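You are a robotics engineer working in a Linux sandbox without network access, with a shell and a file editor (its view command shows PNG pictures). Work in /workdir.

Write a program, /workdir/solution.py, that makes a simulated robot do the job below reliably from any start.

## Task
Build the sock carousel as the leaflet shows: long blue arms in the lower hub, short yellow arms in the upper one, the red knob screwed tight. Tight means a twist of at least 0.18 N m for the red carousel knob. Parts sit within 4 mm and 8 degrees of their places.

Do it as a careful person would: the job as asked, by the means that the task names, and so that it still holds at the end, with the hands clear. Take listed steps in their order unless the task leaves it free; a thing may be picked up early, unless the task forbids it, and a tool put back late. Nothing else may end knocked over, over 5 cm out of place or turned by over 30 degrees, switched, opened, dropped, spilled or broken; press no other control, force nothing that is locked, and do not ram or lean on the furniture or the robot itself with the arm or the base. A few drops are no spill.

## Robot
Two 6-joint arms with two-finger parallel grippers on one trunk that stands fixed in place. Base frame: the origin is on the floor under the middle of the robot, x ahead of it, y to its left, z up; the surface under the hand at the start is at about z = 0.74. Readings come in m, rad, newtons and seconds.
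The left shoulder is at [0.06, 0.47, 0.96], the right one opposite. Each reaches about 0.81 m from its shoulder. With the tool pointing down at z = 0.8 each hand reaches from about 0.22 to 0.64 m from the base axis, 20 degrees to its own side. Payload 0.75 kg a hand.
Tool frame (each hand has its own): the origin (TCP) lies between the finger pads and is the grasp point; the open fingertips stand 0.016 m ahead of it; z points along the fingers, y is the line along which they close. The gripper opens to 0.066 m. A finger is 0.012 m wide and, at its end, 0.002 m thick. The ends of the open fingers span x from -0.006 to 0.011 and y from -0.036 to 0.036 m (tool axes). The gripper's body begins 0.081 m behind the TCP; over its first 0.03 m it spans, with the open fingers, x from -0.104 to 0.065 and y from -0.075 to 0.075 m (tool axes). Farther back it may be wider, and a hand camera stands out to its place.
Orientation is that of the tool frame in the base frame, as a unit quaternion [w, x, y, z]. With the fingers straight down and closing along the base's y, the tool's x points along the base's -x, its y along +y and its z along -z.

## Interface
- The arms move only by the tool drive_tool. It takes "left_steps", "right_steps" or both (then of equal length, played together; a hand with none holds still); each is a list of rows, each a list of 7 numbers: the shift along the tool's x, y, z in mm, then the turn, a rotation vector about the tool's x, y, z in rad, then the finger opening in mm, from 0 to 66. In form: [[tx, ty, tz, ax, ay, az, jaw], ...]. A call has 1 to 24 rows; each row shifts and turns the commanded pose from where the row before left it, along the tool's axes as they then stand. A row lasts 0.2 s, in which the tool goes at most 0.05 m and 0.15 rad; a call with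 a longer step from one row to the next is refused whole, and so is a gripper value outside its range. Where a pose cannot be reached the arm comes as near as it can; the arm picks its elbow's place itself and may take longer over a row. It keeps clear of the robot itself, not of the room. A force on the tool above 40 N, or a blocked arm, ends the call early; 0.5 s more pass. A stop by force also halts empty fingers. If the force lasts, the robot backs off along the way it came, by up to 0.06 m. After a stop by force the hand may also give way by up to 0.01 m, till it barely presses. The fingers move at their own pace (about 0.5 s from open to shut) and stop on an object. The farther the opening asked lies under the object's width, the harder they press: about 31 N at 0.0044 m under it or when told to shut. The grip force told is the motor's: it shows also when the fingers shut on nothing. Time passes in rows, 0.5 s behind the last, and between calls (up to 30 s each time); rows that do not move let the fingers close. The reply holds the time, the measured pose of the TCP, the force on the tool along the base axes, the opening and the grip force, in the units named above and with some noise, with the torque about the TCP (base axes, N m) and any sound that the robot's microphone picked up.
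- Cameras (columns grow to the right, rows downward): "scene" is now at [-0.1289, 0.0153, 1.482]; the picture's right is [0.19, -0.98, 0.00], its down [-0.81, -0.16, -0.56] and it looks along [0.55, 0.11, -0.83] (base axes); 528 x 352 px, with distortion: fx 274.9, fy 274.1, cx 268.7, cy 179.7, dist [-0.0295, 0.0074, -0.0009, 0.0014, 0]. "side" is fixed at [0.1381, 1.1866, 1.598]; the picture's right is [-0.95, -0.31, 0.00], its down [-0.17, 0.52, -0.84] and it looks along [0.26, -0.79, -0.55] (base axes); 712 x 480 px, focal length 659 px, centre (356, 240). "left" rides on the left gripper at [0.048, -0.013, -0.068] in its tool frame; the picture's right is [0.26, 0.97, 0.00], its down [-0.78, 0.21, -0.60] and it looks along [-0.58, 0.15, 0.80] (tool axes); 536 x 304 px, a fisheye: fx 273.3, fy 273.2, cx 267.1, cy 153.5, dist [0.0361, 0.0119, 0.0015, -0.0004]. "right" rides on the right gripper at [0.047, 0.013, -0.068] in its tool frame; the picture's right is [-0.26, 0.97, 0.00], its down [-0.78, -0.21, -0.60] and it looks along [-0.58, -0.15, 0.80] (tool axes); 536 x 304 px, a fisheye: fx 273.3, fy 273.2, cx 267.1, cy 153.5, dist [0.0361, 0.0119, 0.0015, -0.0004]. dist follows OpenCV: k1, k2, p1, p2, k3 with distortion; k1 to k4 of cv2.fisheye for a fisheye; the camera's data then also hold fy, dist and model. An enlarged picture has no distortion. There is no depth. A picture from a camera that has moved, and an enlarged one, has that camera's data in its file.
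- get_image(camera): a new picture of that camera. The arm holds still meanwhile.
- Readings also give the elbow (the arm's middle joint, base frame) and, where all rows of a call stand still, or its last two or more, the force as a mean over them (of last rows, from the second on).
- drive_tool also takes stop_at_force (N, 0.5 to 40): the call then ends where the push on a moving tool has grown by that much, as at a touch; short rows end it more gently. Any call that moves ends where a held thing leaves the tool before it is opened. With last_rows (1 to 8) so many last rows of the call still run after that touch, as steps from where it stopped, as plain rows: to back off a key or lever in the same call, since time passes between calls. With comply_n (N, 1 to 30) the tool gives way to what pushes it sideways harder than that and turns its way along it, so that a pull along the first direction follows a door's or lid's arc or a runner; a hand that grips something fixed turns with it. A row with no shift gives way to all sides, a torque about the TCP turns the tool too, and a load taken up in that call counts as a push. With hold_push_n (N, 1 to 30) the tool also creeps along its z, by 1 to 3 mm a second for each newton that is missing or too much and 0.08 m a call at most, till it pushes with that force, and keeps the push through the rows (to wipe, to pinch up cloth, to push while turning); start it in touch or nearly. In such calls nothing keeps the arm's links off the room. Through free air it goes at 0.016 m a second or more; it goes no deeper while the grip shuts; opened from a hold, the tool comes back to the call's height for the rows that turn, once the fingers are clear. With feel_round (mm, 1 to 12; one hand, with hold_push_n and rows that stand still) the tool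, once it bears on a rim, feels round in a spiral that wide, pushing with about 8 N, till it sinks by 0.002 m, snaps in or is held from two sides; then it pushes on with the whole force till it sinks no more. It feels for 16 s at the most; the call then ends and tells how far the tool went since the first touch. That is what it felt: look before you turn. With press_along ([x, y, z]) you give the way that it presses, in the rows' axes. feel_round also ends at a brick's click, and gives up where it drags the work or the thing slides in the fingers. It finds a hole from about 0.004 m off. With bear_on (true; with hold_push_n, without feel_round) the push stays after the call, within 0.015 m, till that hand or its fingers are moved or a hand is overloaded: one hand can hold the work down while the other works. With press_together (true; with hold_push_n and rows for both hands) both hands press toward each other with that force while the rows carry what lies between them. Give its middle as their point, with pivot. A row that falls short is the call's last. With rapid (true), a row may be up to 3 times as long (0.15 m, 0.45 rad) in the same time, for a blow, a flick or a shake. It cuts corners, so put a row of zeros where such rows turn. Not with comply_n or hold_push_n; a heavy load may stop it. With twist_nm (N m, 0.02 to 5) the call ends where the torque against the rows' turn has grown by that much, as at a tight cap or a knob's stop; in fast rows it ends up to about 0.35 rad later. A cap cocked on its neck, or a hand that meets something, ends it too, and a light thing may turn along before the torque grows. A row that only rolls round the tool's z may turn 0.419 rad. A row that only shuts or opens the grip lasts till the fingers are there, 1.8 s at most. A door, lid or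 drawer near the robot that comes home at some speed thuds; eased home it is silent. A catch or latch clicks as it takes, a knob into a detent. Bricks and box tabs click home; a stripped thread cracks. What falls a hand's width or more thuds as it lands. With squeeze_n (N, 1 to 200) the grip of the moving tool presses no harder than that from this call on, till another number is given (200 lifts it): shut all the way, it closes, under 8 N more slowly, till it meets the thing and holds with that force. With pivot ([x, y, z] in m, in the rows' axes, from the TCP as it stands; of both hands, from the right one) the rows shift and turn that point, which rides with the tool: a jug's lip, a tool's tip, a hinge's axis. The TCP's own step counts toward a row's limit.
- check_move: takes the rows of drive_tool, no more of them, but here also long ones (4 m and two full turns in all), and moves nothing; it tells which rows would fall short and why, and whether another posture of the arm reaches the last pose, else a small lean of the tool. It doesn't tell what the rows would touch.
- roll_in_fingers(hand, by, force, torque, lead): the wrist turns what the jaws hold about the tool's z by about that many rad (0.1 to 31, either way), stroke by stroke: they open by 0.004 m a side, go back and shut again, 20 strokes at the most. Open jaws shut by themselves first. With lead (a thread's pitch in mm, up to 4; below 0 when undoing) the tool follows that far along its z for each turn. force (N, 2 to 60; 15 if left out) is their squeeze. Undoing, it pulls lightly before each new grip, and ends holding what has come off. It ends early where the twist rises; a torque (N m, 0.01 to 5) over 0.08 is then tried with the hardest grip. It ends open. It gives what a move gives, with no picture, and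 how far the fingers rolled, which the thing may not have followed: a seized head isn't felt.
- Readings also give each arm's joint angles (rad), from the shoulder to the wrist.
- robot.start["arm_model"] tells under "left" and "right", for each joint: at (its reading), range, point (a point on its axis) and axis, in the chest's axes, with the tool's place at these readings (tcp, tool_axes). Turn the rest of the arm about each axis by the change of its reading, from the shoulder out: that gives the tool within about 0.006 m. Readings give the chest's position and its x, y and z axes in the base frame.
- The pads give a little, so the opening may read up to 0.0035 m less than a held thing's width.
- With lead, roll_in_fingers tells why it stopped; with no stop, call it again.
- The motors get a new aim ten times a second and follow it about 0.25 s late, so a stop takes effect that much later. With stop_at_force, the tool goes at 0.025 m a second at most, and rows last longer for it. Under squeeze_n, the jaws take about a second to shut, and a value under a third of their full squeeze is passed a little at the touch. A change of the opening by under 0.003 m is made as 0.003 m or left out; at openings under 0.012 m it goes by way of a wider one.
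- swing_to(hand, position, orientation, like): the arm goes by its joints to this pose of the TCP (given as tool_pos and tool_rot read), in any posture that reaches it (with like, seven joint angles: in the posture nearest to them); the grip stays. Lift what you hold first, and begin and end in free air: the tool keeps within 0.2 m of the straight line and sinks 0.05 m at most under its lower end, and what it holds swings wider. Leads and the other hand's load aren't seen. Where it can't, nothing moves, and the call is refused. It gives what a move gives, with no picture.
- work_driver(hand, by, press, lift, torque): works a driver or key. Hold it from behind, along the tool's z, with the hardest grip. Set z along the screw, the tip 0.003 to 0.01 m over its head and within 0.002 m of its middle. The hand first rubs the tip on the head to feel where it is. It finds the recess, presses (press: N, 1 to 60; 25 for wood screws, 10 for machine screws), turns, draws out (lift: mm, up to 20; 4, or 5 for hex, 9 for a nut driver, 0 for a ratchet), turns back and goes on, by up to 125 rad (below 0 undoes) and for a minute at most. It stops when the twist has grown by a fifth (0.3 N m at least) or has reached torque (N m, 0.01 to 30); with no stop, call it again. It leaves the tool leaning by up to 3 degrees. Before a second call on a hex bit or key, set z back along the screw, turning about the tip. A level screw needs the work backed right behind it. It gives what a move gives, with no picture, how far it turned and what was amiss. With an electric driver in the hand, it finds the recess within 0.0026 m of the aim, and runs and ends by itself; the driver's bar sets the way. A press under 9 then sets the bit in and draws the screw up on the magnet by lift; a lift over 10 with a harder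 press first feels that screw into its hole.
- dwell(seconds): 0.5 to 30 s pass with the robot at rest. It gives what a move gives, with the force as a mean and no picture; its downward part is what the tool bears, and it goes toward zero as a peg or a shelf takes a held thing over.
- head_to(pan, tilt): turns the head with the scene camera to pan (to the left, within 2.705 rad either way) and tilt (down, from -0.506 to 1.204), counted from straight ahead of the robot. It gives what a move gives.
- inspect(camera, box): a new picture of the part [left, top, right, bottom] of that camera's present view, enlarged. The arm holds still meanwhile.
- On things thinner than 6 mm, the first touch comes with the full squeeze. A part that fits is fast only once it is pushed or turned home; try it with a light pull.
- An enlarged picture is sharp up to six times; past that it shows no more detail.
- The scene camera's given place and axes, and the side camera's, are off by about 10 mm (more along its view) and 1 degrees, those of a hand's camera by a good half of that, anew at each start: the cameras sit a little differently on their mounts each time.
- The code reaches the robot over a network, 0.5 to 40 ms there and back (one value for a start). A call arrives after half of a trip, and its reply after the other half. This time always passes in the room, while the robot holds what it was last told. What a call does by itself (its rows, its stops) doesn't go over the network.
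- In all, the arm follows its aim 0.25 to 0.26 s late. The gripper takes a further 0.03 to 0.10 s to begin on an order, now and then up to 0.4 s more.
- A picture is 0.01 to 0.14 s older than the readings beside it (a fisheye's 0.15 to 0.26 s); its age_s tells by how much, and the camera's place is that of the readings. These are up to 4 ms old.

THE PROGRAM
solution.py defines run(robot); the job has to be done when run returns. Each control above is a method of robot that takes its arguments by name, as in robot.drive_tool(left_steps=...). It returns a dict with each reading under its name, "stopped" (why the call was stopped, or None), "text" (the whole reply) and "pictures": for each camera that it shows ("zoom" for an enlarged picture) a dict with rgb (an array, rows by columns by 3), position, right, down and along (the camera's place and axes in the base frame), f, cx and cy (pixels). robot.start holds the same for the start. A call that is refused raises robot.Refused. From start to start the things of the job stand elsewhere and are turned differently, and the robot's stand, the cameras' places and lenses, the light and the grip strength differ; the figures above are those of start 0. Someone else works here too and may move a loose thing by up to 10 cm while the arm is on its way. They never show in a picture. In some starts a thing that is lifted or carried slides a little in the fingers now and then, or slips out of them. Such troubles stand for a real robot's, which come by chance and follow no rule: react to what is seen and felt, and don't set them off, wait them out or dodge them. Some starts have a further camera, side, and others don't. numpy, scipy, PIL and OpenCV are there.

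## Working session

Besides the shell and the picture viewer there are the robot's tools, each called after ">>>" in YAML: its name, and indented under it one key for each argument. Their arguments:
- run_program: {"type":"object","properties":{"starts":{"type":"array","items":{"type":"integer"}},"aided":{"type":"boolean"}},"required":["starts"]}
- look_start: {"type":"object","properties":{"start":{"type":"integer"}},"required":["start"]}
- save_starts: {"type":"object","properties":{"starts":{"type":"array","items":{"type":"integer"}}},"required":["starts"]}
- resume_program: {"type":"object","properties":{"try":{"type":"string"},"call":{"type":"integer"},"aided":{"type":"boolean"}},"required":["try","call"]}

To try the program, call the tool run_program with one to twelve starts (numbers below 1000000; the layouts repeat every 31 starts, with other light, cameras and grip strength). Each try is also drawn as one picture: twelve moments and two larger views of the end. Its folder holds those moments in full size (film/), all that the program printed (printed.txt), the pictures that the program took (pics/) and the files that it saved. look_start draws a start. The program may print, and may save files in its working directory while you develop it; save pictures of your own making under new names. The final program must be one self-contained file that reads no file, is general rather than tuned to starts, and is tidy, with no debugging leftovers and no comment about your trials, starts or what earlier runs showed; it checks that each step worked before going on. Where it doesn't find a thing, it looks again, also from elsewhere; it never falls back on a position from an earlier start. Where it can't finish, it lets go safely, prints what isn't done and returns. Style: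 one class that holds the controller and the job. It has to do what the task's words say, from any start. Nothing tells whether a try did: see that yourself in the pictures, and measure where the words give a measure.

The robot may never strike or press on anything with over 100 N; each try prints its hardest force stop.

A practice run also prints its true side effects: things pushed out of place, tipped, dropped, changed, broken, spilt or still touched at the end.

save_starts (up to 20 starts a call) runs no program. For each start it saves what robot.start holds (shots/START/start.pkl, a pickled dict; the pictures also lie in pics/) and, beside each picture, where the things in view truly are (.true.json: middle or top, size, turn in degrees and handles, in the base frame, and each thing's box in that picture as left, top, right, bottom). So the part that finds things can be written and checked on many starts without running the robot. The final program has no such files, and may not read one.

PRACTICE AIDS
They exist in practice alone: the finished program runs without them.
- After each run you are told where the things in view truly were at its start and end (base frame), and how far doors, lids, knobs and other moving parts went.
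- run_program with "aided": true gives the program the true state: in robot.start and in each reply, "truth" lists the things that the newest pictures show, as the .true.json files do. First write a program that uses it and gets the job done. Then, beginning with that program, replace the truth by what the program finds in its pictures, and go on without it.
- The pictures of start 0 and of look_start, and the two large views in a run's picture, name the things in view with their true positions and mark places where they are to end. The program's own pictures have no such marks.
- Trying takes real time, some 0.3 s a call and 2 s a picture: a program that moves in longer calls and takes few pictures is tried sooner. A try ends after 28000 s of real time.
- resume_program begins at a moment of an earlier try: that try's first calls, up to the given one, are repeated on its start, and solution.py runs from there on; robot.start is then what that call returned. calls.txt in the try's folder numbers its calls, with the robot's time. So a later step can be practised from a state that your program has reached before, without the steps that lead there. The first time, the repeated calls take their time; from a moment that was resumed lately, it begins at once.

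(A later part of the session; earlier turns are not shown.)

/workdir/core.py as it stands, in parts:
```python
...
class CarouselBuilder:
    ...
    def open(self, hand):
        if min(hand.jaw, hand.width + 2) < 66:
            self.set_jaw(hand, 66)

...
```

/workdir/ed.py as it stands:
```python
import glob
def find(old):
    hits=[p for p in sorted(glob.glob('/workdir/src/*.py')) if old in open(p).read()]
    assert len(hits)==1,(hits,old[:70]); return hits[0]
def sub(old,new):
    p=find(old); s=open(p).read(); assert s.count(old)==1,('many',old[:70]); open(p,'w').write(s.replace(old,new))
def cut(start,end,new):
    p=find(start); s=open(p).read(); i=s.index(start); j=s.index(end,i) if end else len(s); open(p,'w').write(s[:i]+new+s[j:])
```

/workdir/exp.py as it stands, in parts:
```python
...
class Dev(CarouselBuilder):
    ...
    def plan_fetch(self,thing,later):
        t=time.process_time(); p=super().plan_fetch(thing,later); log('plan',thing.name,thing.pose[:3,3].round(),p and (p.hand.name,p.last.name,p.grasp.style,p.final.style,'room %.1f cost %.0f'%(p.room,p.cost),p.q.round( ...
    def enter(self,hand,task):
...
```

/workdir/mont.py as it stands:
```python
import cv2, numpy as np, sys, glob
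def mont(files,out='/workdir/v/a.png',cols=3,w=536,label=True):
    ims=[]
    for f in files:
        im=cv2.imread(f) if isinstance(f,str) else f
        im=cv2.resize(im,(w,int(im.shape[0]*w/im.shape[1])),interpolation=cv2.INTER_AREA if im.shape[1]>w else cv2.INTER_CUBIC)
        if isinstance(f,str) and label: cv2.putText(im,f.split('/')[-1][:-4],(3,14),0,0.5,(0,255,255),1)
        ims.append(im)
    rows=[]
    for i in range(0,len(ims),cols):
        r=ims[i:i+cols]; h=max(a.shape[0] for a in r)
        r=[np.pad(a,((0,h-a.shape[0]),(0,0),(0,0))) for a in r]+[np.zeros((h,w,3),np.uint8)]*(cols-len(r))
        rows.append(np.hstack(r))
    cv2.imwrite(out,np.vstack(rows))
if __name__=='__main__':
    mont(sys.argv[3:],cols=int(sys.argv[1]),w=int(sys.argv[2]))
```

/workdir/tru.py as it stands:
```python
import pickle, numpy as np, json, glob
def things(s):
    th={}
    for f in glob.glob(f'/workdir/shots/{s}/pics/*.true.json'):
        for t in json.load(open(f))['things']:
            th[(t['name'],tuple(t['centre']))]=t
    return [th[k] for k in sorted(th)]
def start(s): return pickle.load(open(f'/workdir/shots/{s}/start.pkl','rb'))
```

View /workdir/v/a.png

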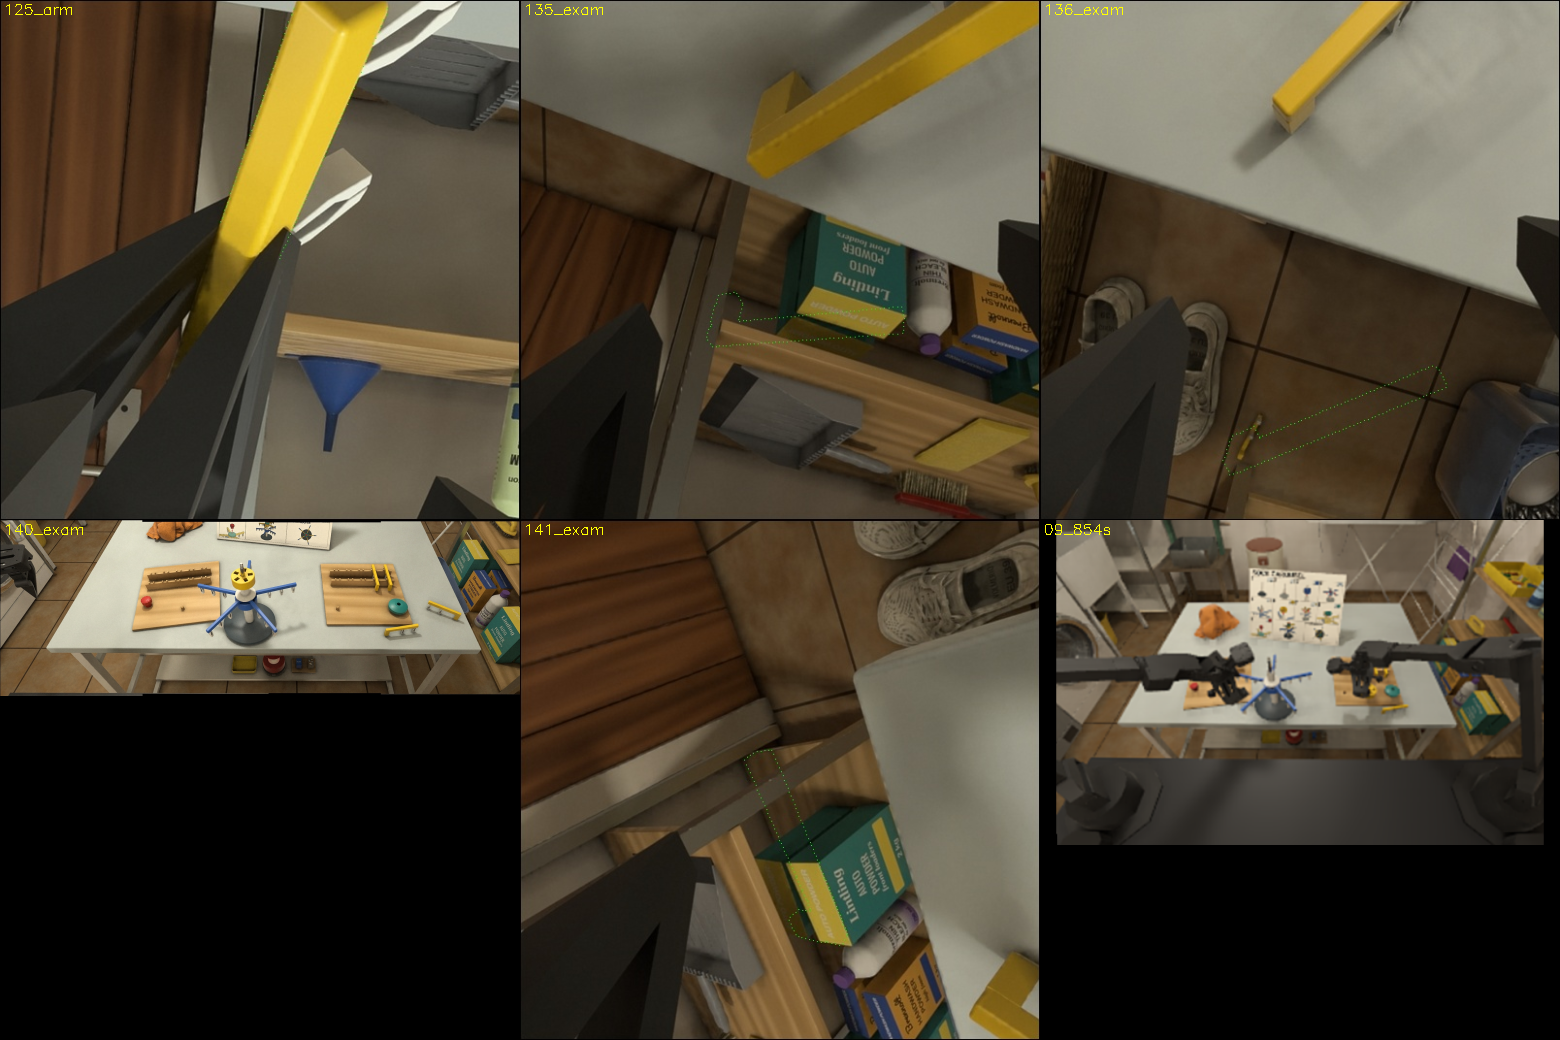

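```bash
cd /workdir && python3 - <<'E'
from ed import *
s=open('exp.py').read()
s=s.replace("p.grasp.style,p.final.style,","p.grasp.style[:4],p.final.style[:4],")
open('exp.py','w').write(s)
E
cd runs; for d in 027*; do echo == $d; sed -E "s/, b'[^)]*\)/)/g" $d/log.txt | grep -E "^(STEP|plan|meeting|PUT|turn|PRINT|PRESS|site)|^  jaw.*\(0, 200\)" | awk '/^STEP/{printf "\n%s:",$2;next} /^plan/{ if($0~/None/) printf " [none]"; else {match($0,/\(.(left|right)., .(left|right)., \([^)]*\), \([^)]*\)/); s=substr($0,RSTART,RLENGTH); gsub(/[\x27 ]/,"",s); gsub(/,4.7/,"",s); gsub(/eft|ight/,"",s); printf " %s",s}; next} /^meeting/{printf " HO";next} /^PUT/{printf " PUT";next} /^turn/{printf " t%d",$2;next} /^PRINT/{printf " !%s",$(NF);next} /^PRESS/{printf " %s",$0;next} /^site/{printf " %s",$0;next} {printf " w%s",$5}' | grep -E "HO|PUT|PRESS|site|!"; done 2>&1 | cut -c1-230
```

```text
== 027_start22
0: !'calibrate_on']
1: site [561. -76. 743.] [ 437. -112.  743.] [693, 520] w21.1 PUT
6: (l,r,(46,-15,180),(85,45,180) w7.0 HO w7.0 PRESS 2.7 -> 2.5
7: (l,r,(38,0,180),(72,60,180) w7.0 HO w7.0
9:  t134 w9.0 HO w7.0
16:  w10.4 HO w7.0
19: [none] w28.6 PUT (l,l,(20,50,6),(20,50,6) w28.6
== 027_start24
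1: site [391. -47. 744.] [381. -64. 744.] [623, 517] w21.6 PUT
2: !'glance'] !'glance']
3: (l,l,(60,62,6),(60,62,6) w22.9 !'enter'] PUT (l,l,(60,62,6),(60,62,6) w22.7
5: (l,l,(46,15,0),(46,15,0) w6.7 !'glide'] PUT (l,l,(38,30,0),(38,30,0) w6.9
6: (l,l,(46,15,0),(46,15,0) t-41 !'take'] !'miss'] (l,l,(46,15,0),(46,15,0) w6.9
8:  w8.8 HO w6.7 !'enter'] PUT (l,l,(30,30,180),(30,30,180) t-77 w6.9
9: (r,r,(30,30,180),(30,30,180) w6.9 !'enter'] PUT (r,r,(30,30,180),(30,30,180) w6.9
13: (r,r,(38,15,180),(38,15,180) t55 !'take'] (r,r,(38,15,0),(38,15,0) w6.9
16: !'miss'] [none] !'pick_up'] [none] !'pick_up'] [none] !'pick_up']
== 027_start49
1: site [569.  34. 739.] [432. 104. 739.] [522, 683] w28.6 PUT
5: (l,l,(100,-15,0),(100,-15,0) w6.8 PRESS 3.6 -> 0.0
9: (l,l,(30,30,180),(30,30,180) t-145 !'glance'] (l,l,(30,30,0),(30,30,0) w6.8
12: (r,l,(46,-45,180),(72,30,180) w7.0 HO w11.4 !'take'] PUT (r,l,(46,-45,180),(72,30,180) w7.0 !'meeting'] PUT !'miss'] [none] !'pick_up']
== 027_start65
1: site [528. 113. 739.] [435. 128. 739.] [507, 705]
5: (l,l,(30,30,180),(30,30,180) w6.7 PRESS 5.8 -> 2.1
11: [none] w56.3 PUT [none] w56.0 PUT !'fetch'] (r,r,(17,50,11),(17,50,11) w56.3
12:  w10.4 HO w8.7
13: (r,l,(38,-30,180),(72,45,180) w6.7 HO !'glance'] PUT (r,r,(46,45,0),(46,45,0) w7.0
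14: (r,l,(46,-45,180),(72,30,180) w7.0 !'meeting'] PUT (r,r,(38,60,180),(38,60,180) w7.0 !'enter'] PUT !'miss'] !'find_again']
== 027_start66
0: !'calibrate_on']
1: site [468.  72. 740.] [433. 112. 740.] [517, 690] w28.7 PUT w8.9 PUT
7: (l,l,(63,0,0),(63,0,0) w6.9 PRESS 6.6 -> 0.8
8:  w8.9 HO w6.9
12:  w8.9 HO w6.9
13: (r,l,(38,-15,180),(72,45,180) w6.9 HO !'take'] PUT (r,l,(38,-15,180),(72,45,180) w6.9 HO w6.9
15:  w8.9 HO w6.9
16:  w6.9 HO w6.9
19: (l,l,(20,25,6),(20,25,6) w28.7 !'enter'] PUT (l,l,(20,25,6),(20,25,6) w28.4 !'miss'] [none] !'pick_up'] [none] !'pick_up']
== 027_start67
1: site [573.  79. 740.] [437. 112. 740.] [520, 693]
8: (l,l,(85,-15,0),(85,-15,0) w7.0 !'enter'] PUT (l,l,(85,-15,0),(85,-15,0) w7.0
13: (r,l,(38,-15,180),(72,45,180) w7.0 HO !'hand_over'] PUT (r,r,(30,45,180),(30,45,180) t-50 w7.0
14: (r,l,(38,-15,180),(72,60,180) w7.0 HO w6.7
15: (r,l,(38,-15,180),(72,45,180) t68 w7.0 HO w6.7
16: (r,l,(38,-15,180),(72,45,180) t68 w7.0 HO w7.0
19: (l,l,(20,25,6),(20,25,6) w28.3 !'miss'] [none] !'pick_up'] [none] !'pick_up'] [none] !'pick_up']
== 027_start69
1: site [533.  72. 739.] [433. 112. 739.] [517, 691] w6.7 PUT w28.5 PUT
6: (l,l,(100,-15,0),(100,-15,0) w7.0 PRESS 9.5 -> 0.0
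8: [none] !'pick_up'] [none] !'pick_up'] [none] !'pick_up'] [none] !'pick_up']
== 027_start72
1: site [532. -51. 740.] [ 431. -104.  740.] [683, 521] w9.0 !'put_down'] !'put_down'] !'put_down'] !'put_down']
== 027_start75
1: site [512. 121. 739.] [377.  56. 739.] [521, 614] w21.7 PUT w28.5 PUT
8: (l,l,(100,-15,0),(100,-15,0) w6.8 !'swing'] PUT (l,l,(46,15,0),(46,15,0) t-93 w6.8
9: (l,l,(46,15,0),(46,15,0) t-82 w6.8 PRESS 4.2 -> 1.2
12: (r,l,(38,-15,180),(72,60,180) w6.8 HO w6.8
14: (r,r,(38,15,0),(38,15,0) t35 w10.6 !'take'] (r,r,(38,15,0),(38,15,0) w6.8
19: (l,l,(20,25,6),(20,25,6) w28.5 !'miss'] (l,l,(20,80,6),(20,80,6) w28.5
```

```bash
cd /workdir/runs && sed -E "s/, b'[^)]*\)/)/g" 027_start24/log.txt | awk '/^STEP 4/{exit} {print}' | grep -vE "^  creep" | cut -c1-250 | tail -n +17 | head -64
```

```text
 locate 16 foot 0.67 133 [390.75 -47.81 744.63] [11.52  6.69  3.12 -0.25  0.03 -0.05]
 locate 17 foot 0.79 91 [392.53 -44.19 742.36] [ 1.78  3.64 -2.26 -0.58  0.8   0.03]
eye [ 2.88  1.76 -5.95 -0.36 -2.26 -0.83] [300.   -15.87 740.  ]
cal [(array([ 1.26, -0.58,  0.37, -1.53,  3.03,  2.54]), array([ 2.62, -4.79, 12.08])), (array([-0.21, -0.12,  0.29,  3.14, -1.42,  2.07]), array([-1.38, -3.38, -8.53]))] [2.23 1.63 1.23 1.48 0.9  1.31 2.35 2.22 1.55 1.78 0.75 1.16 0.85 2.2  3.35 7.5
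survey [array([528, 570]), array([1424, 1089]), array([1337, 1157])] [1074, 753, 695] 17s
survey [array([528, 549]), array([1060,  926]), array([1076,  870])] [1100, 725, 679] 17s
fine foot e8 dy0 dt0 m0.74; blue hub e9 dy0 dt0 m0.77; knob m0.86; post e13 dy0 dt0 m0.89; blue arm e11 dy1 dt0 m0.91; blue arm e13 dy1 dt0 m0.93; blue arm e10 dy1 dt2 m0.88; blue arm e8 dy1 dt6 m0.84; blue arm e11 dy1 dt-1 m0.98; yellow hub e8 dy0 d
CHECKPOINT 0 call 108 t 142.7 real 362 cpu 63 mem 326
STEP 1 making room
site [391. -47. 744.] [381. -64. 744.] [623, 517]
 examine 24 spool 0.94 [ 382.6 -195.3  746.4] hd 0 tilt 0
 locate 26 spool 0.88 278 [ 382.56 -195.44  746.39] [-0.07 -0.15 -0.   -0.01  0.01  0.13]
  glide right [ 382. -193.  816.] miss [-1.3 -1.6 -3.3] [-0.3  0.1 -0. ] q [ 41.  38.  89.  -0.  53. -64.] F [1.7, 2.7, 4.0] w 43.0
  jaw right (0, 200) 21.6 33.3 [-0.6 -0.4 -0.8]
  glide right [ 382. -194.  837.] miss [2.4 1.9 1.8] [ 0.4 -0.2  0.1] q [ 41.  36.  90.  -0.  55. -65.] F [-1.5, -1.8, -5.0] w 21.6
 grip 27 [ 0.1  0.1  0.6 -0.   0.   0.4]
  glide right [ 450. -539.  798.] miss [ 1.2  0.1 -1. ] [-0.  -0.2 -0.1] q [ -10.   36.   98.   -0.   45. -114.] F [2.2, 0.0, 2.4] w 21.6
 sink False 13.3 of 15.0 extra calls 0
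  glide right [ 449. -539.  838.] miss [ 0.7 -0.7  1. ] [0.5 0.2 0.3] q [ -10.   32.   96.   -0.   53. -115.] F [-2.1, 0.2, -6.7] w 32.5
PUT spool [ 448. -540.  742.] tilt 1
CHECKPOINT 1 call 142 t 180.9 real 443 cpu 74 mem 326
STEP 2 setting the foot
 locate 28 foot 0.89 188 [389.71 -46.26 741.28] [-1.03  0.55  1.28  0.16 -0.12 -0.  ]
 locate 29 foot 0.47 -23 [393.19 -52.61 741.28] [ 3.47 -6.35  0.01 -0.    0.   -0.  ]
PRINT Setback: the foot is no longer in its place. ['slide_foot', 'take', 'glance']
 locate 30 foot 0.86 176 [390.2  -46.17 741.26] [ 0.48  0.09  1.26  0.17 -0.12 -0.  ]
 locate 31 foot 0.88 184 [389.6  -46.12 741.44] [-0.12  0.14  1.44  0.15 -0.13 -0.  ]
 locate 32 foot 0.46 -31 [394.85 -55.02 741.44] [ 5.26 -8.9   0.01  0.   -0.    0.  ]
PRINT Setback: the foot is no longer in its place. ['slide_foot', 'take', 'glance']
 locate 33 foot 0.87 181 [389.54 -46.11 741.47] [-0.06  0.01  1.47  0.14 -0.13 -0.  ]
 locate 34 foot 0.87 177 [389.62 -46.12 741.44] [ 0.02  0.    1.44  0.15 -0.14 -0.  ]
 locate 35 foot 0.43 -48 [395.73 -55.74 741.44] [ 6.11 -9.62  0.01 -0.    0.   -0.01]
  glide left [387. -42. 827.] miss [ 0.6  1.2 -2.3] [-0.3  0.  -0.1] q [-56.  54.  91.   7. -34.  -4.] F [-4.2, 5.4, 3.8] w 30.0
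  jaw left (0, 20) 9.7 21.2 [ 2.   0.2 -0.6]
  glide left [380. -60. 809.] miss [ -9.9 -10.5   3.7] [ 1.2 -0.7  0.7] q [-57.  58.  88.   2. -35.  -1.] F [-7.1, 21.9, 8.3] w 9.9
  glide left [365. -17. 822.] miss [0.  0.8 0.6] [-0.1  0.1 -0. ] q [-57.  51.  99.   4. -39.  -2.] F [3.4, -7.2, -6.1] w 29.6
 locate 36 foot 0.88 185 [389.58 -61.92 741.09] [-0.86 -1.1   1.09  0.15 -0.14  0.  ]
CHECKPOINT 2 call 212 t 270.2 real 614 cpu 95 mem 326
STEP 3 the post
 examine 37 post 0.89 [340.  437.9 741.9] hd 0 tilt 1
plan post [340. 438. 742.] ('left', 'left', (60, 62, 6), (60, 62, 6), 'room 8.0 cost 22', array([ 32.,  41., 125., -68.,  67., 166.])) 2.1s
 locate 39 post 0.98 198 [340.68 438.53 741.9 ] [ 0.68  0.63 -0.    0.02  0.    0.31]
  glide left [339. 443. 828.] miss [0.5 0.8 0.2] [0.2 0.1 0.1] q [ 32.  36. 126. -67.  68. 163.] F [-4.4, -2.8, 4.5] w 43.7
  jaw left (0, 200) 22.9 32.6 [ 1.4  0.5 -0.6]
  glide left [340. 443. 850.] miss [1.3 0.4 2.5] [-0.4 -0.2  0.1] q [ 32.  32. 127. -65.  70. 158.] F [5.1, 2.2, -6.2] w 22.9
 grip 40 [-1.1  0.3  0.6  0.2  0.3 -0.1]
enter left post cost=17.0 q=[-72.  44.  50.  60.  60. -77.] fall=0 low=[ -72.   63.   64.   83.   49. -116.]
 observe [41] False 0.89 0.31 [0.55] part [0.1 0.9 0.5 1.  0.1 0. ] work [-6.2  4.3  4.9] [ 0. -0. -0.] cam [-2.9 -2.4  5.8] sep 0 tip [ 0.3  0.7 28.1]
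 observe [42] False 0.97 0.45 [0.7] part [0.2 0.7 0.4 1.  0.1 0. ] work [ 5.2 -1.3  2.2] [-0.  0.  0.] cam [-3.5 -2.6  4.9] sep 0 tip [-0.3 -0.2 28.4]
 observe [43] False 0.93 0.32 [0.61] part [-0.1  1.6  0.1  0.9  0.1  0. ] work [-5.1 -0.4  0.5] [ 0. -0. -0.] cam [-3.7 -2.2  4.8] sep 0 tip [-1.3  0.6 27.7]
 observe [44] False 0.97 0.48 [0.7] part [ 0.3  0.3 -0.3  1.2  0.1  0. ] work [ 7.8 -0.7 11.2] [-0. -0. -0.] cam [-3.4 -3.   3.8] sep 0 tip [-1.2 -0.6 26.7]
  glide left [ 385.  -63. 1072.] miss [0.2 0.  2.9] [-0.  -0.  -0.1] q [-73.  44.  50.  60.  60. -77.] F [0.3, 1.3, -4.0] w 22.9
 grip 45 [-0.2  0.1  0.4  0.3  0.3 -0.1]
 observe [46] False 1.00 0.46 [0.69] part [ 0.5 -0.1 -0.5  0.6 -0.3  0. ] work [ 9.6 -2.4 12.1] [ 0.  0. -0.] cam [-3.1 -3.   4.2] sep 0 tip [-1.1 -1.1 28.2]
 observe [47] False 0.81 0.26 [0.48] part [ 0.1  1.6 -0.1  0.6 -0.3  0. ] work [2.1 7.5 9.3] [-0.  0.  0.] cam [-3.7 -3.7  6.9] sep 0 tip [-1.4  0.3 30.8]
 observe [48] False 1.00 0.41 [0.66] part [ 0.3  0.6  0.1  0.9 -0.2  0. ] work [ 8.  -2.5  7.6] [0. 0. 0.] cam [-4.  -2.6  4.9] sep 0 tip [-1.  -0.6 32.9]
 observe [49] False 0.80 0.32 [0.51] part [ 0.2  1.   0.6  0.8 -0.2  0. ] work [-0.9  5.2  5.8] [ 0. -0.  0.] cam [-3.2 -4.4  7.8] sep 0 tip [-0.7 -0.3 34.4]
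  glide left [ 385.  -62. 1079.] miss [0.2 0.  3. ] [-0.  -0.1 -0.3] q [-72.  43.  49.  60.  60. -77.] F [-1.8, 4.5, -5.1] w 22.9
 grip 50 [ 0.1 -0.1  0.6  0.1 -0.   0.1]
 observe [51] False 0.80 0.44 [0.59] part [ 0.4 -0.   0.3  0.1 -0.3  0. ] work [0.5 6.9 6.6] [-0.  0.  0.] cam [-2.1 -1.5  9.5] sep 0 tip [ 0.6 -1.2 39.6]
 observe [52] False 0.40 0.44 [0.42] part [-2.   8.4  1.   9.1  2.2  0. ] work [5.9 4.3 7.5] [ 0.  0. -0.] cam [-10.5  11.4   7.1] sep 0 tip [-2.2  7.1 42. ]
 refused swing_to it found no way there; nothing moved
 refused right [ 50.   5. 132. -10. -39.  84.] -> [ 23.  35. 120. -56. -91. 164.] [ 365. -161.  986.] room 60 other [-72.  43.  48.  60.  61. -77.]
 observe [53] True 0.76 0.54 [0.67] part [ 0.6 -0.8  0.8 -0.1 -0.4 -0. ] work [-0.7  2.  -2.9] [-0. -0. -0.] cam [-0.5 -1.7 12.9] sep 0 tip [-1.2 -3.9 45.5]
```

```bash
cd /workdir/runs && head -18 027_start24/log.txt | cut -c1-200; for d in 027*; do grep -A1 "^cal" $d/log.txt | tail -2 | tr -d '\n' | sed 's/survey.*//; s/array//g' | cut -c1-330; echo; grep "^fine" $d/log.txt | cut -c1-100; done; cd 027_start24; python3 ../../mont.py 4 400 00[89]_foot.jpg 01[67]_foot.jpg 029_foot.jpg 041_obs.jpg 042_obs.jpg 044_obs.jpg
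```

```text
STEP 0 finding the parts
rough [310.   -15.87 740.  ] knob m0.96
 locate 2 hub 0.99 276 [355.61 229.17 749.48] [-9.58 25.58 13.14  1.15 -3.42  2.21]
 locate 3 hub 1.00 371 [357.32 231.34 754.44] [ 2.02  2.18  4.74 -1.72  0.73  0.25]
 locate 4 hub 0.92 295 [340.19 222.74 751.25] [ -0.63 -11.4    0.89  -0.07  -0.53   0.09]
 locate 5 hub 0.90 262 [340.   228.59 741.99] [ 0.07  1.77 -0.83  0.22  0.47  0.  ]
 locate 6 hub 0.90 260 [341.56 226.53 740.96] [ 0.32 -0.18  0.04  0.03  0.    0.03]
 locate 7 hub 1.00 358 [341.67 227.51 741.03] [ 0.78  0.5   0.38 -0.02 -0.02  0.05]
 locate 8 foot 0.90 322 [379.13 -54.55 743.51] [-20.27  21.77   1.32   0.56   0.36   0.02]
 locate 9 foot 0.85 120 [379.4  -54.56 742.22] [ 0.28 -0.01 -1.29  0.1  -0.14  0.01]
 locate 10 hub 1.00 223 [ 438.22 -288.41  738.04] [ 19.82  14.72 -10.87  -0.84   1.1    6.18]
 locate 11 hub 1.00 352 [ 430.08 -284.75  738.95] [-1.08  8.85  1.22 -0.03  1.19 -0.26]
 locate 12 hub 1.00 308 [ 438.68 -277.96  740.35] [ 5.02 -4.3   3.26 -0.98 -0.01 -0.22]
 locate 13 hub 1.00 323 [ 436.3  -275.73  748.48] [ 0.13  0.27  0.34 -0.08  0.01  0.04]
 locate 14 hub 1.00 349 [ 436.9  -275.81  747.48] [-0.14 -0.41  0.07 -0.34 -0.04 -0.09]
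 locate 15 hub 1.00 360 [ 436.73 -276.01  747.52] [-0.13 -0.14  0.52 -0.47  0.35 -0.1 ]
 locate 16 foot 0.67 133 [390.75 -47.81 744.63] [11.52  6.69  3.12 -0.25  0.03 -0.05]
 locate 17 foot 0.79 91 [392.53 -44.19 742.36] [ 1.78  3.64 -2.26 -0.58  0.8   0.03]
cal [(([ 0.45, -0.52,  0.34, -1.27, -0.11, -0.13]), ([ 0.98, -7.96,  0.94])), (([-0.14,  0.25, -0.15,  1.23, -1.88, -2.12]), ([2.24, 0.47, 5.03]))] [2.   1.04 1.45 1.09 1.32 0.85 1.95 1.05 0.87 1.71 1.07 1.01 1.97 2.53 1.83 7.46]

fine blue hub e94 dy0 dt2 m0.92; knob m0.90; blue arm e5 dy1 dt10 m0.83; blue arm e2 dy0 dt-12 m0.95
cal [(([ 1.26, -0.58,  0.37, -1.53,  3.03,  2.54]), ([ 2.62, -4.79, 12.08])), (([-0.21, -0.12,  0.29,  3.14, -1.42,  2.07]), ([-1.38, -3.38, -8.53]))] [2.23 1.63 1.23 1.48 0.9  1.31 2.35 2.22 1.55 1.78 0.75 1.16 0.85 2.2  3.35 7.59]

fine foot e8 dy0 dt0 m0.74; blue hub e9 dy0 dt0 m0.77; knob m0.86; post e13 dy0 dt0 m0.89; blue arm 
cal [(([-1.42,  0.39, -0.23,  0.78, -2.46, -0.21]), ([ -1.5 ,   0.85, -15.82])), (([-1.46,  0.26, -0.33,  2.56,  1.  , -0.44]), ([-8.44, -4.17, -0.34]))] [ 1.27  2.34  1.25  0.71  1.19  2.08  1.51  2.91  1.7   2.39  1.4   1.09  1.62  1.77  9.42 12.33]

fine foot e9 dy0 dt0 m0.70; blue hub e12 dy0 dt1 m0.89; knob m0.89; post e13 dy0 dt-1 m0.84; blue ar
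cal [(([ 2.  ,  0.03,  0.03, -5.66,  0.17, -1.6 ]), ([-2.65,  0.61, -2.88])), (([-1.12,  0.  ,  0.19,  3.69, -1.34, -2.26]), ([ 2.62,  1.18, -0.27]))] [0.67 1.45 0.51 1.17 1.05 0.98 2.53 2.56 1.48 1.13 0.7  0.87 1.98 2.2  6.47 7.65]

fine knob m0.59; yellow hub e5 dy0 dt1 m0.99; yellow arm e5 dy-0 dt0 m0.95; yellow arm e4 dy1 dt0 m0
cal [(([-0.94,  0.02, -0.04, -0.15, -0.51,  0.55]), ([-3.16,  3.32, -0.07])), (([ 0.56,  0.27, -0.31, -2.88,  2.18,  1.67]), ([ 1.27, -2.31,  8.25]))] [1.27 0.55 0.94 0.34 0.68 0.9  2.41 2.94 1.92 2.9  1.23 1.26 1.93 2.3  3.36 6.31]

fine foot e9 dy0 dt0 m0.76; blue hub e50 dy0 dt-10 m0.97; knob m0.98; post e7 dy0 dt0 m0.82; blue ar
cal [(([ 0.5 ,  0.14, -0.08, -1.07,  0.99,  2.52]), ([ 1.08, -1.45, -1.98])), (([-0.86,  0.13, -0.55,  3.41, -1.  , -1.37]), ([ 1.54, -0.65,  5.63]))] [ 1.04  0.89  1.29  1.29  0.75  1.4   1.44  3.95  1.34  1.66  1.89  1.46  2.75  2.73 11.06 10.49]

fine blue hub e5 dy0 dt-1 m0.83; knob m0.98; blue arm e7 dy0 dt14 m0.83; blue arm e4 dy0 dt6 m0.85; 
cal [(([-0.3 , -0.06,  0.36, -0.54, -0.05,  0.76]), ([ 4.83,  2.65, -9.49])), (([-0.09,  0.1 , -0.02,  0.06,  0.98, -3.57]), ([-1.23, -2.73, -8.  ]))] [1.4  1.26 0.94 0.74 0.92 1.03 0.98 3.28 1.77 2.02 1.55 1.52 1.59 1.9  5.36 8.22]

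fine foot e7 dy0 dt0 m0.83; blue hub e4 dy0 dt0 m0.93; knob m0.88; post e5 dy0 dt0 m0.90; blue arm e
cal [(([ 1.45, -0.25,  0.28, -4.78,  1.94, -0.98]), ([ 0.58, -1.56, -6.7 ])), (([-0.24,  0.31, -0.19,  1.29, -0.2 ,  3.3 ]), ([ 2.2 , -3.9 , -7.19]))] [ 1.37  0.86  1.42  1.05  2.16  1.65  2.25  2.69  2.03  1.81  1.19  1.18  1.3   2.25  7.26 14.84]

fine foot e8 dy0 dt0 m0.69; blue hub e9 dy0 dt0 m0.86; knob m0.86; post e9 dy0 dt0 m0.85; blue arm e
cal [(([ 0.15,  0.19, -0.16, -2.37,  3.05,  1.81]), ([ 0.85, -6.28, -3.93])), (([ 0.38,  0.28, -0.07, -1.19,  2.54,  3.02]), ([-1.86,  0.17, -1.7 ]))] [1.03 2.29 1.19 0.73 2.   3.27 1.47 1.33 2.07 3.11 1.35 1.68 2.04 2.54 7.59 8.52]

fine foot e15 dy0 dt0 m0.76; blue hub e11 dy0 dt0 m0.78; knob m0.88; post e25 dy0 dt1 m0.82; blue ar
```

View /workdir/v/a.png

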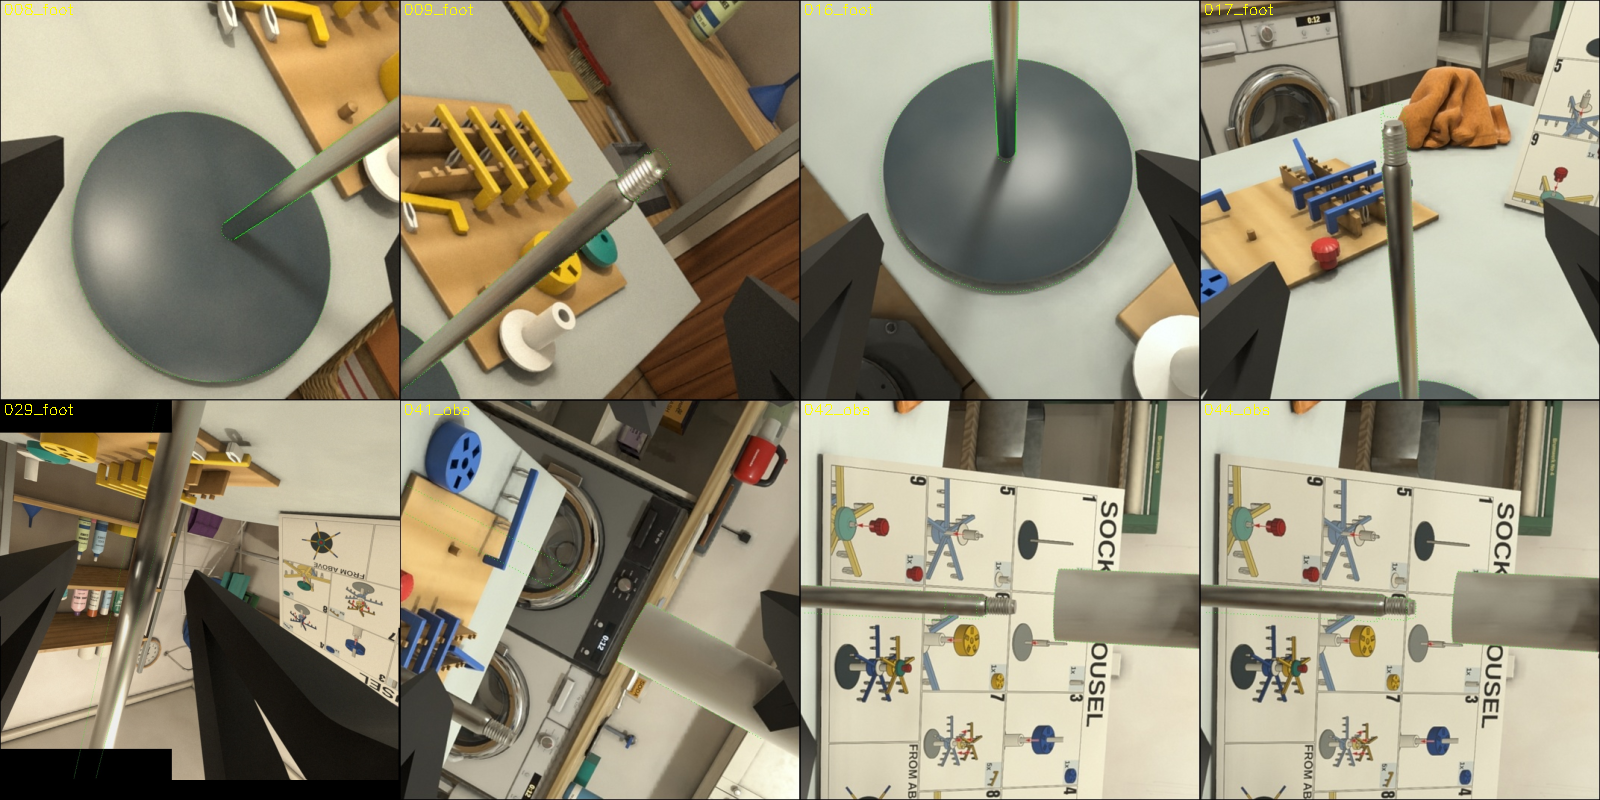

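```bash
cd /workdir/runs && sed -E "s/, b'[^)]*\)/)/g" 027_start24/log.txt > /tmp/l.txt; for k in 5 6 13 16; do awk -v k=$k '$0 ~ "^STEP "k" "{p=1} p{print} p&&/^PRINT/{exit}' /tmp/l.txt | tail -12 | cut -c1-220; done; awk '/^STEP 16/{p=1} p' /tmp/l.txt | grep -E "examine|plan" | cut -c1-150
```

```text
 locate 77 arm 0.92 135 [508.41 236.04 778.08] [ 1.26 -1.18 -0.09  0.   -0.01  0.19]
  glide left [559. 237. 815.] miss [-2.9  0.9 -2.4] [-0.3  0.9 -0. ] q [-22.  74.  23.  -9.  95. -21.] F [5.1, -1.6, 1.8] w 27.9
  creep [-3.1  0.9 -7.4] cmd [-3.3 -0.1  4.4] -> [ 5.4 -1.1  7.7] F [19.2, -7.5, -2.9]
  creep [ 5.4 -1.1  6.7] cmd [ 4.4  2.5 -4.8] -> [ 1.  -1.   0.8] F [-13.2, 5.7, -0.2]
  creep [ 1.  -1.  -7.2] cmd [ 0.5 -3.9 -7.9] -> [-3.3  1.2 -6.3] F [-15.1, 7.5, 1.2]
  creep [-3.3  1.2 -7.3] cmd [-2.7  1.   4.6] -> [ 0.7  0.2 -0.3] F [13.9, -6.2, -1.1]
  creep [ 0.7  0.2 -7.3] cmd [  0.4   3.2 -12.1] -> [ 4.2 -2.9  8.2] F [13.5, -5.7, -2.2]
  creep [ 4.2 -2.9  7.2] cmd [ 5.6 -6.6 12. ] -> [ -9.6   4.3 -28.4] F [-23.0, 9.9, 2.3]
  creep [ -9.6   4.3 -28.4] cmd [-4.1  5.7 -9.3] -> [ 4.3 -0.6  9.3] F [20.3, -9.3, -4.2]
  creep [ 4.3 -0.6  9.3] cmd [ 3.3 -0.1  3. ] -> [-1.2  0.2 -3.7] F [-12.6, 4.9, -1.1]
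  jaw left (0, 200) 6.7 33.7 [ 2.9 -0.4  6.4]
PRINT Setback: a straight move is out of reach. ['add_arm', 'fetch', 'pick_up', 'glide']
  glide left [378.  48. 875.] miss [ 0.  -0.4  0.4] [ 0.  -0.1  0. ] q [-53.  39.  78.   0.  43.  -1.] F [2.0, -2.7, 2.6] w 0.0
  glide left [477.  73. 909.] miss [ 0.3 -0.3 -0.3] [-0.1 -0.  -0.3] q [-42.  46.  59.  -4.  56.  13.] F [-0.3, 0.6, -4.0] w 0.0
 find_turn 93 [0.8  0.95] [0.2 1.8]
 turned -35.7
 locate 95 arm 0.93 135 [506.36 277.05 777.66] [ 0.68 -0.7  -0.05  0.   -0.01  0.08]
  glide left [557. 278. 815.] miss [ 3.1 -0.8  3.3] [ 0.3 -1.   0.1] q [-18.  69.  35.  -8.  91. -16.] F [-16.5, 5.3, 1.5] w 27.9
  creep [ 3.3 -0.8 -1.7] cmd [ 5.  -0.1  1.8] -> [-2.7  0.7 -4.1] F [-17.5, 6.0, 0.6]
  creep [-2.7  0.7 -5.1] cmd [-3.6 -1.7 -1.2] -> [-0.9  1.6 -0.6] F [7.9, -2.8, 1.1]
  creep [-0.9  1.6 -8.6] cmd [ -0.4   4.4 -10.4] -> [ 2.8 -0.9  5.8] F [10.7, -4.2, 1.1]
  creep [ 2.8 -0.9  4.8] cmd [ 5.4 -2.1  9.4] -> [-3.6  0.5 -9.6] F [-17.4, 6.4, 1.5]
  glide left [556. 279. 835.] miss [ 1.3 -0.5 -0.3] [0.1 0.1 0.1] q [-18.  66.  35.  -8.  92. -17.] F [16.5, -5.8, -3.3] w 27.9
PRINT Setback: the blue arm was missed. ['add_arm', 'fetch', 'pick_up', 'take']
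  glide right [389. -96. 952.] miss [ 1.   0.7 -0.6] [-0.   0.  -0.1] q [49. 28. 80. -1. 52.  3.] F [1.2, 2.9, 3.4] w 0.0
  glide right [ 470. -127.  989.] miss [ 0.4 -0.2 -1.2] [0.1 0.1 0.1] q [39. 34. 63.  3. 63. -9.] F [-1.3, -0.5, -6.6] w 0.0
 find_turn 227 [0.88 0.97] [0.5 0.3]
 turned 51.6
 locate 229 arm 0.83 99 [ 511.83 -277.01  773.  ] [ 1.38 -0.82 -0.    0.   -0.    0.51]
  glide right [ 551. -276.  811.] miss [1.2 1.5 1.7] [ 0.4  0.2 -0.1] q [  20.   69.   35.    4.   91. -162.] F [-1.8, -0.9, 2.0] w 27.9
  creep [ 1.2  1.6 -3.3] cmd [2.9 3.6 0.9] -> [-1.5 -1.9 -0. ] F [-12.1, -6.1, 1.0]
  creep [-1.5 -1.9 -1. ] cmd [-0.4 -6.3  8.7] -> [-0.5  1.7  0.6] F [13.2, 5.3, -0.8]
  creep [-0.5  1.7 -7.4] cmd [ -3.1   5.6 -16.7] -> [2.3 0.1 3.1] F [9.9, 2.7, 0.8]
  creep [2.3 0.1 2.1] cmd [ 5.9 -3.4  2.9] -> [-1.9 -0.2 -4.7] F [-17.9, -5.9, 0.8]
  glide right [ 549. -276.  831.] miss [0.9 1.2 3.3] [0.3 0.3 0.1] q [  20.   67.   34.    5.   93. -161.] F [14.0, 5.5, -2.6] w 27.9
PRINT Setback: the yellow arm was missed. ['add_arm', 'fetch', 'pick_up', 'take']
STEP 16 arm 5 of the yellow hub
 examine 266 yellow arm 0.15 [ 648.2 -604.5  749. ] hd -89 tilt 90
PRINT Setback: the yellow arm is not where it was. ['add_arm', 'fetch', 'examine_or_miss', 'miss']
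 examine 266 yellow arm 0.15 [ 648.2 -604.5  749. ] hd -89 tilt 90
PRINT Setback: the yellow arm is not where it was. ['add_arm', 'fetch', 'examine_or_miss', 'miss']
 examine 273 yellow arm 0.80 [ 374.  -572.8  761.7] hd 176 tilt 8
 examine 274 yellow arm 0.00 [ 281.7 -524.1  736.1] hd -48 tilt 0
 examine 276 yellow arm 0.00 [420.6  92.8 759. ] hd 112 tilt 0
 examine 278 yellow arm 0.97 [ 509.3 -211.3  750.5] hd 73 tilt 90
 examine 280 yellow arm 0.96 [ 508.4 -210.3  751.2] hd 73 tilt 91
 examine 282 yellow arm 0.97 [ 507.8 -210.8  751.2] hd 73 tilt 90
plan yellow arm [ 508. -211.  751.] None 1.8s
 examine 289 yellow arm 0.93 [ 508.2 -210.3  751.2] hd 73 tilt 93
plan yellow arm [ 508. -210.  751.] None 1.6s
 examine 296 yellow arm 0.93 [ 508.6 -210.3  751. ] hd 73 tilt 92
plan yellow arm [ 509. -210.  751.] None 1.6s
```

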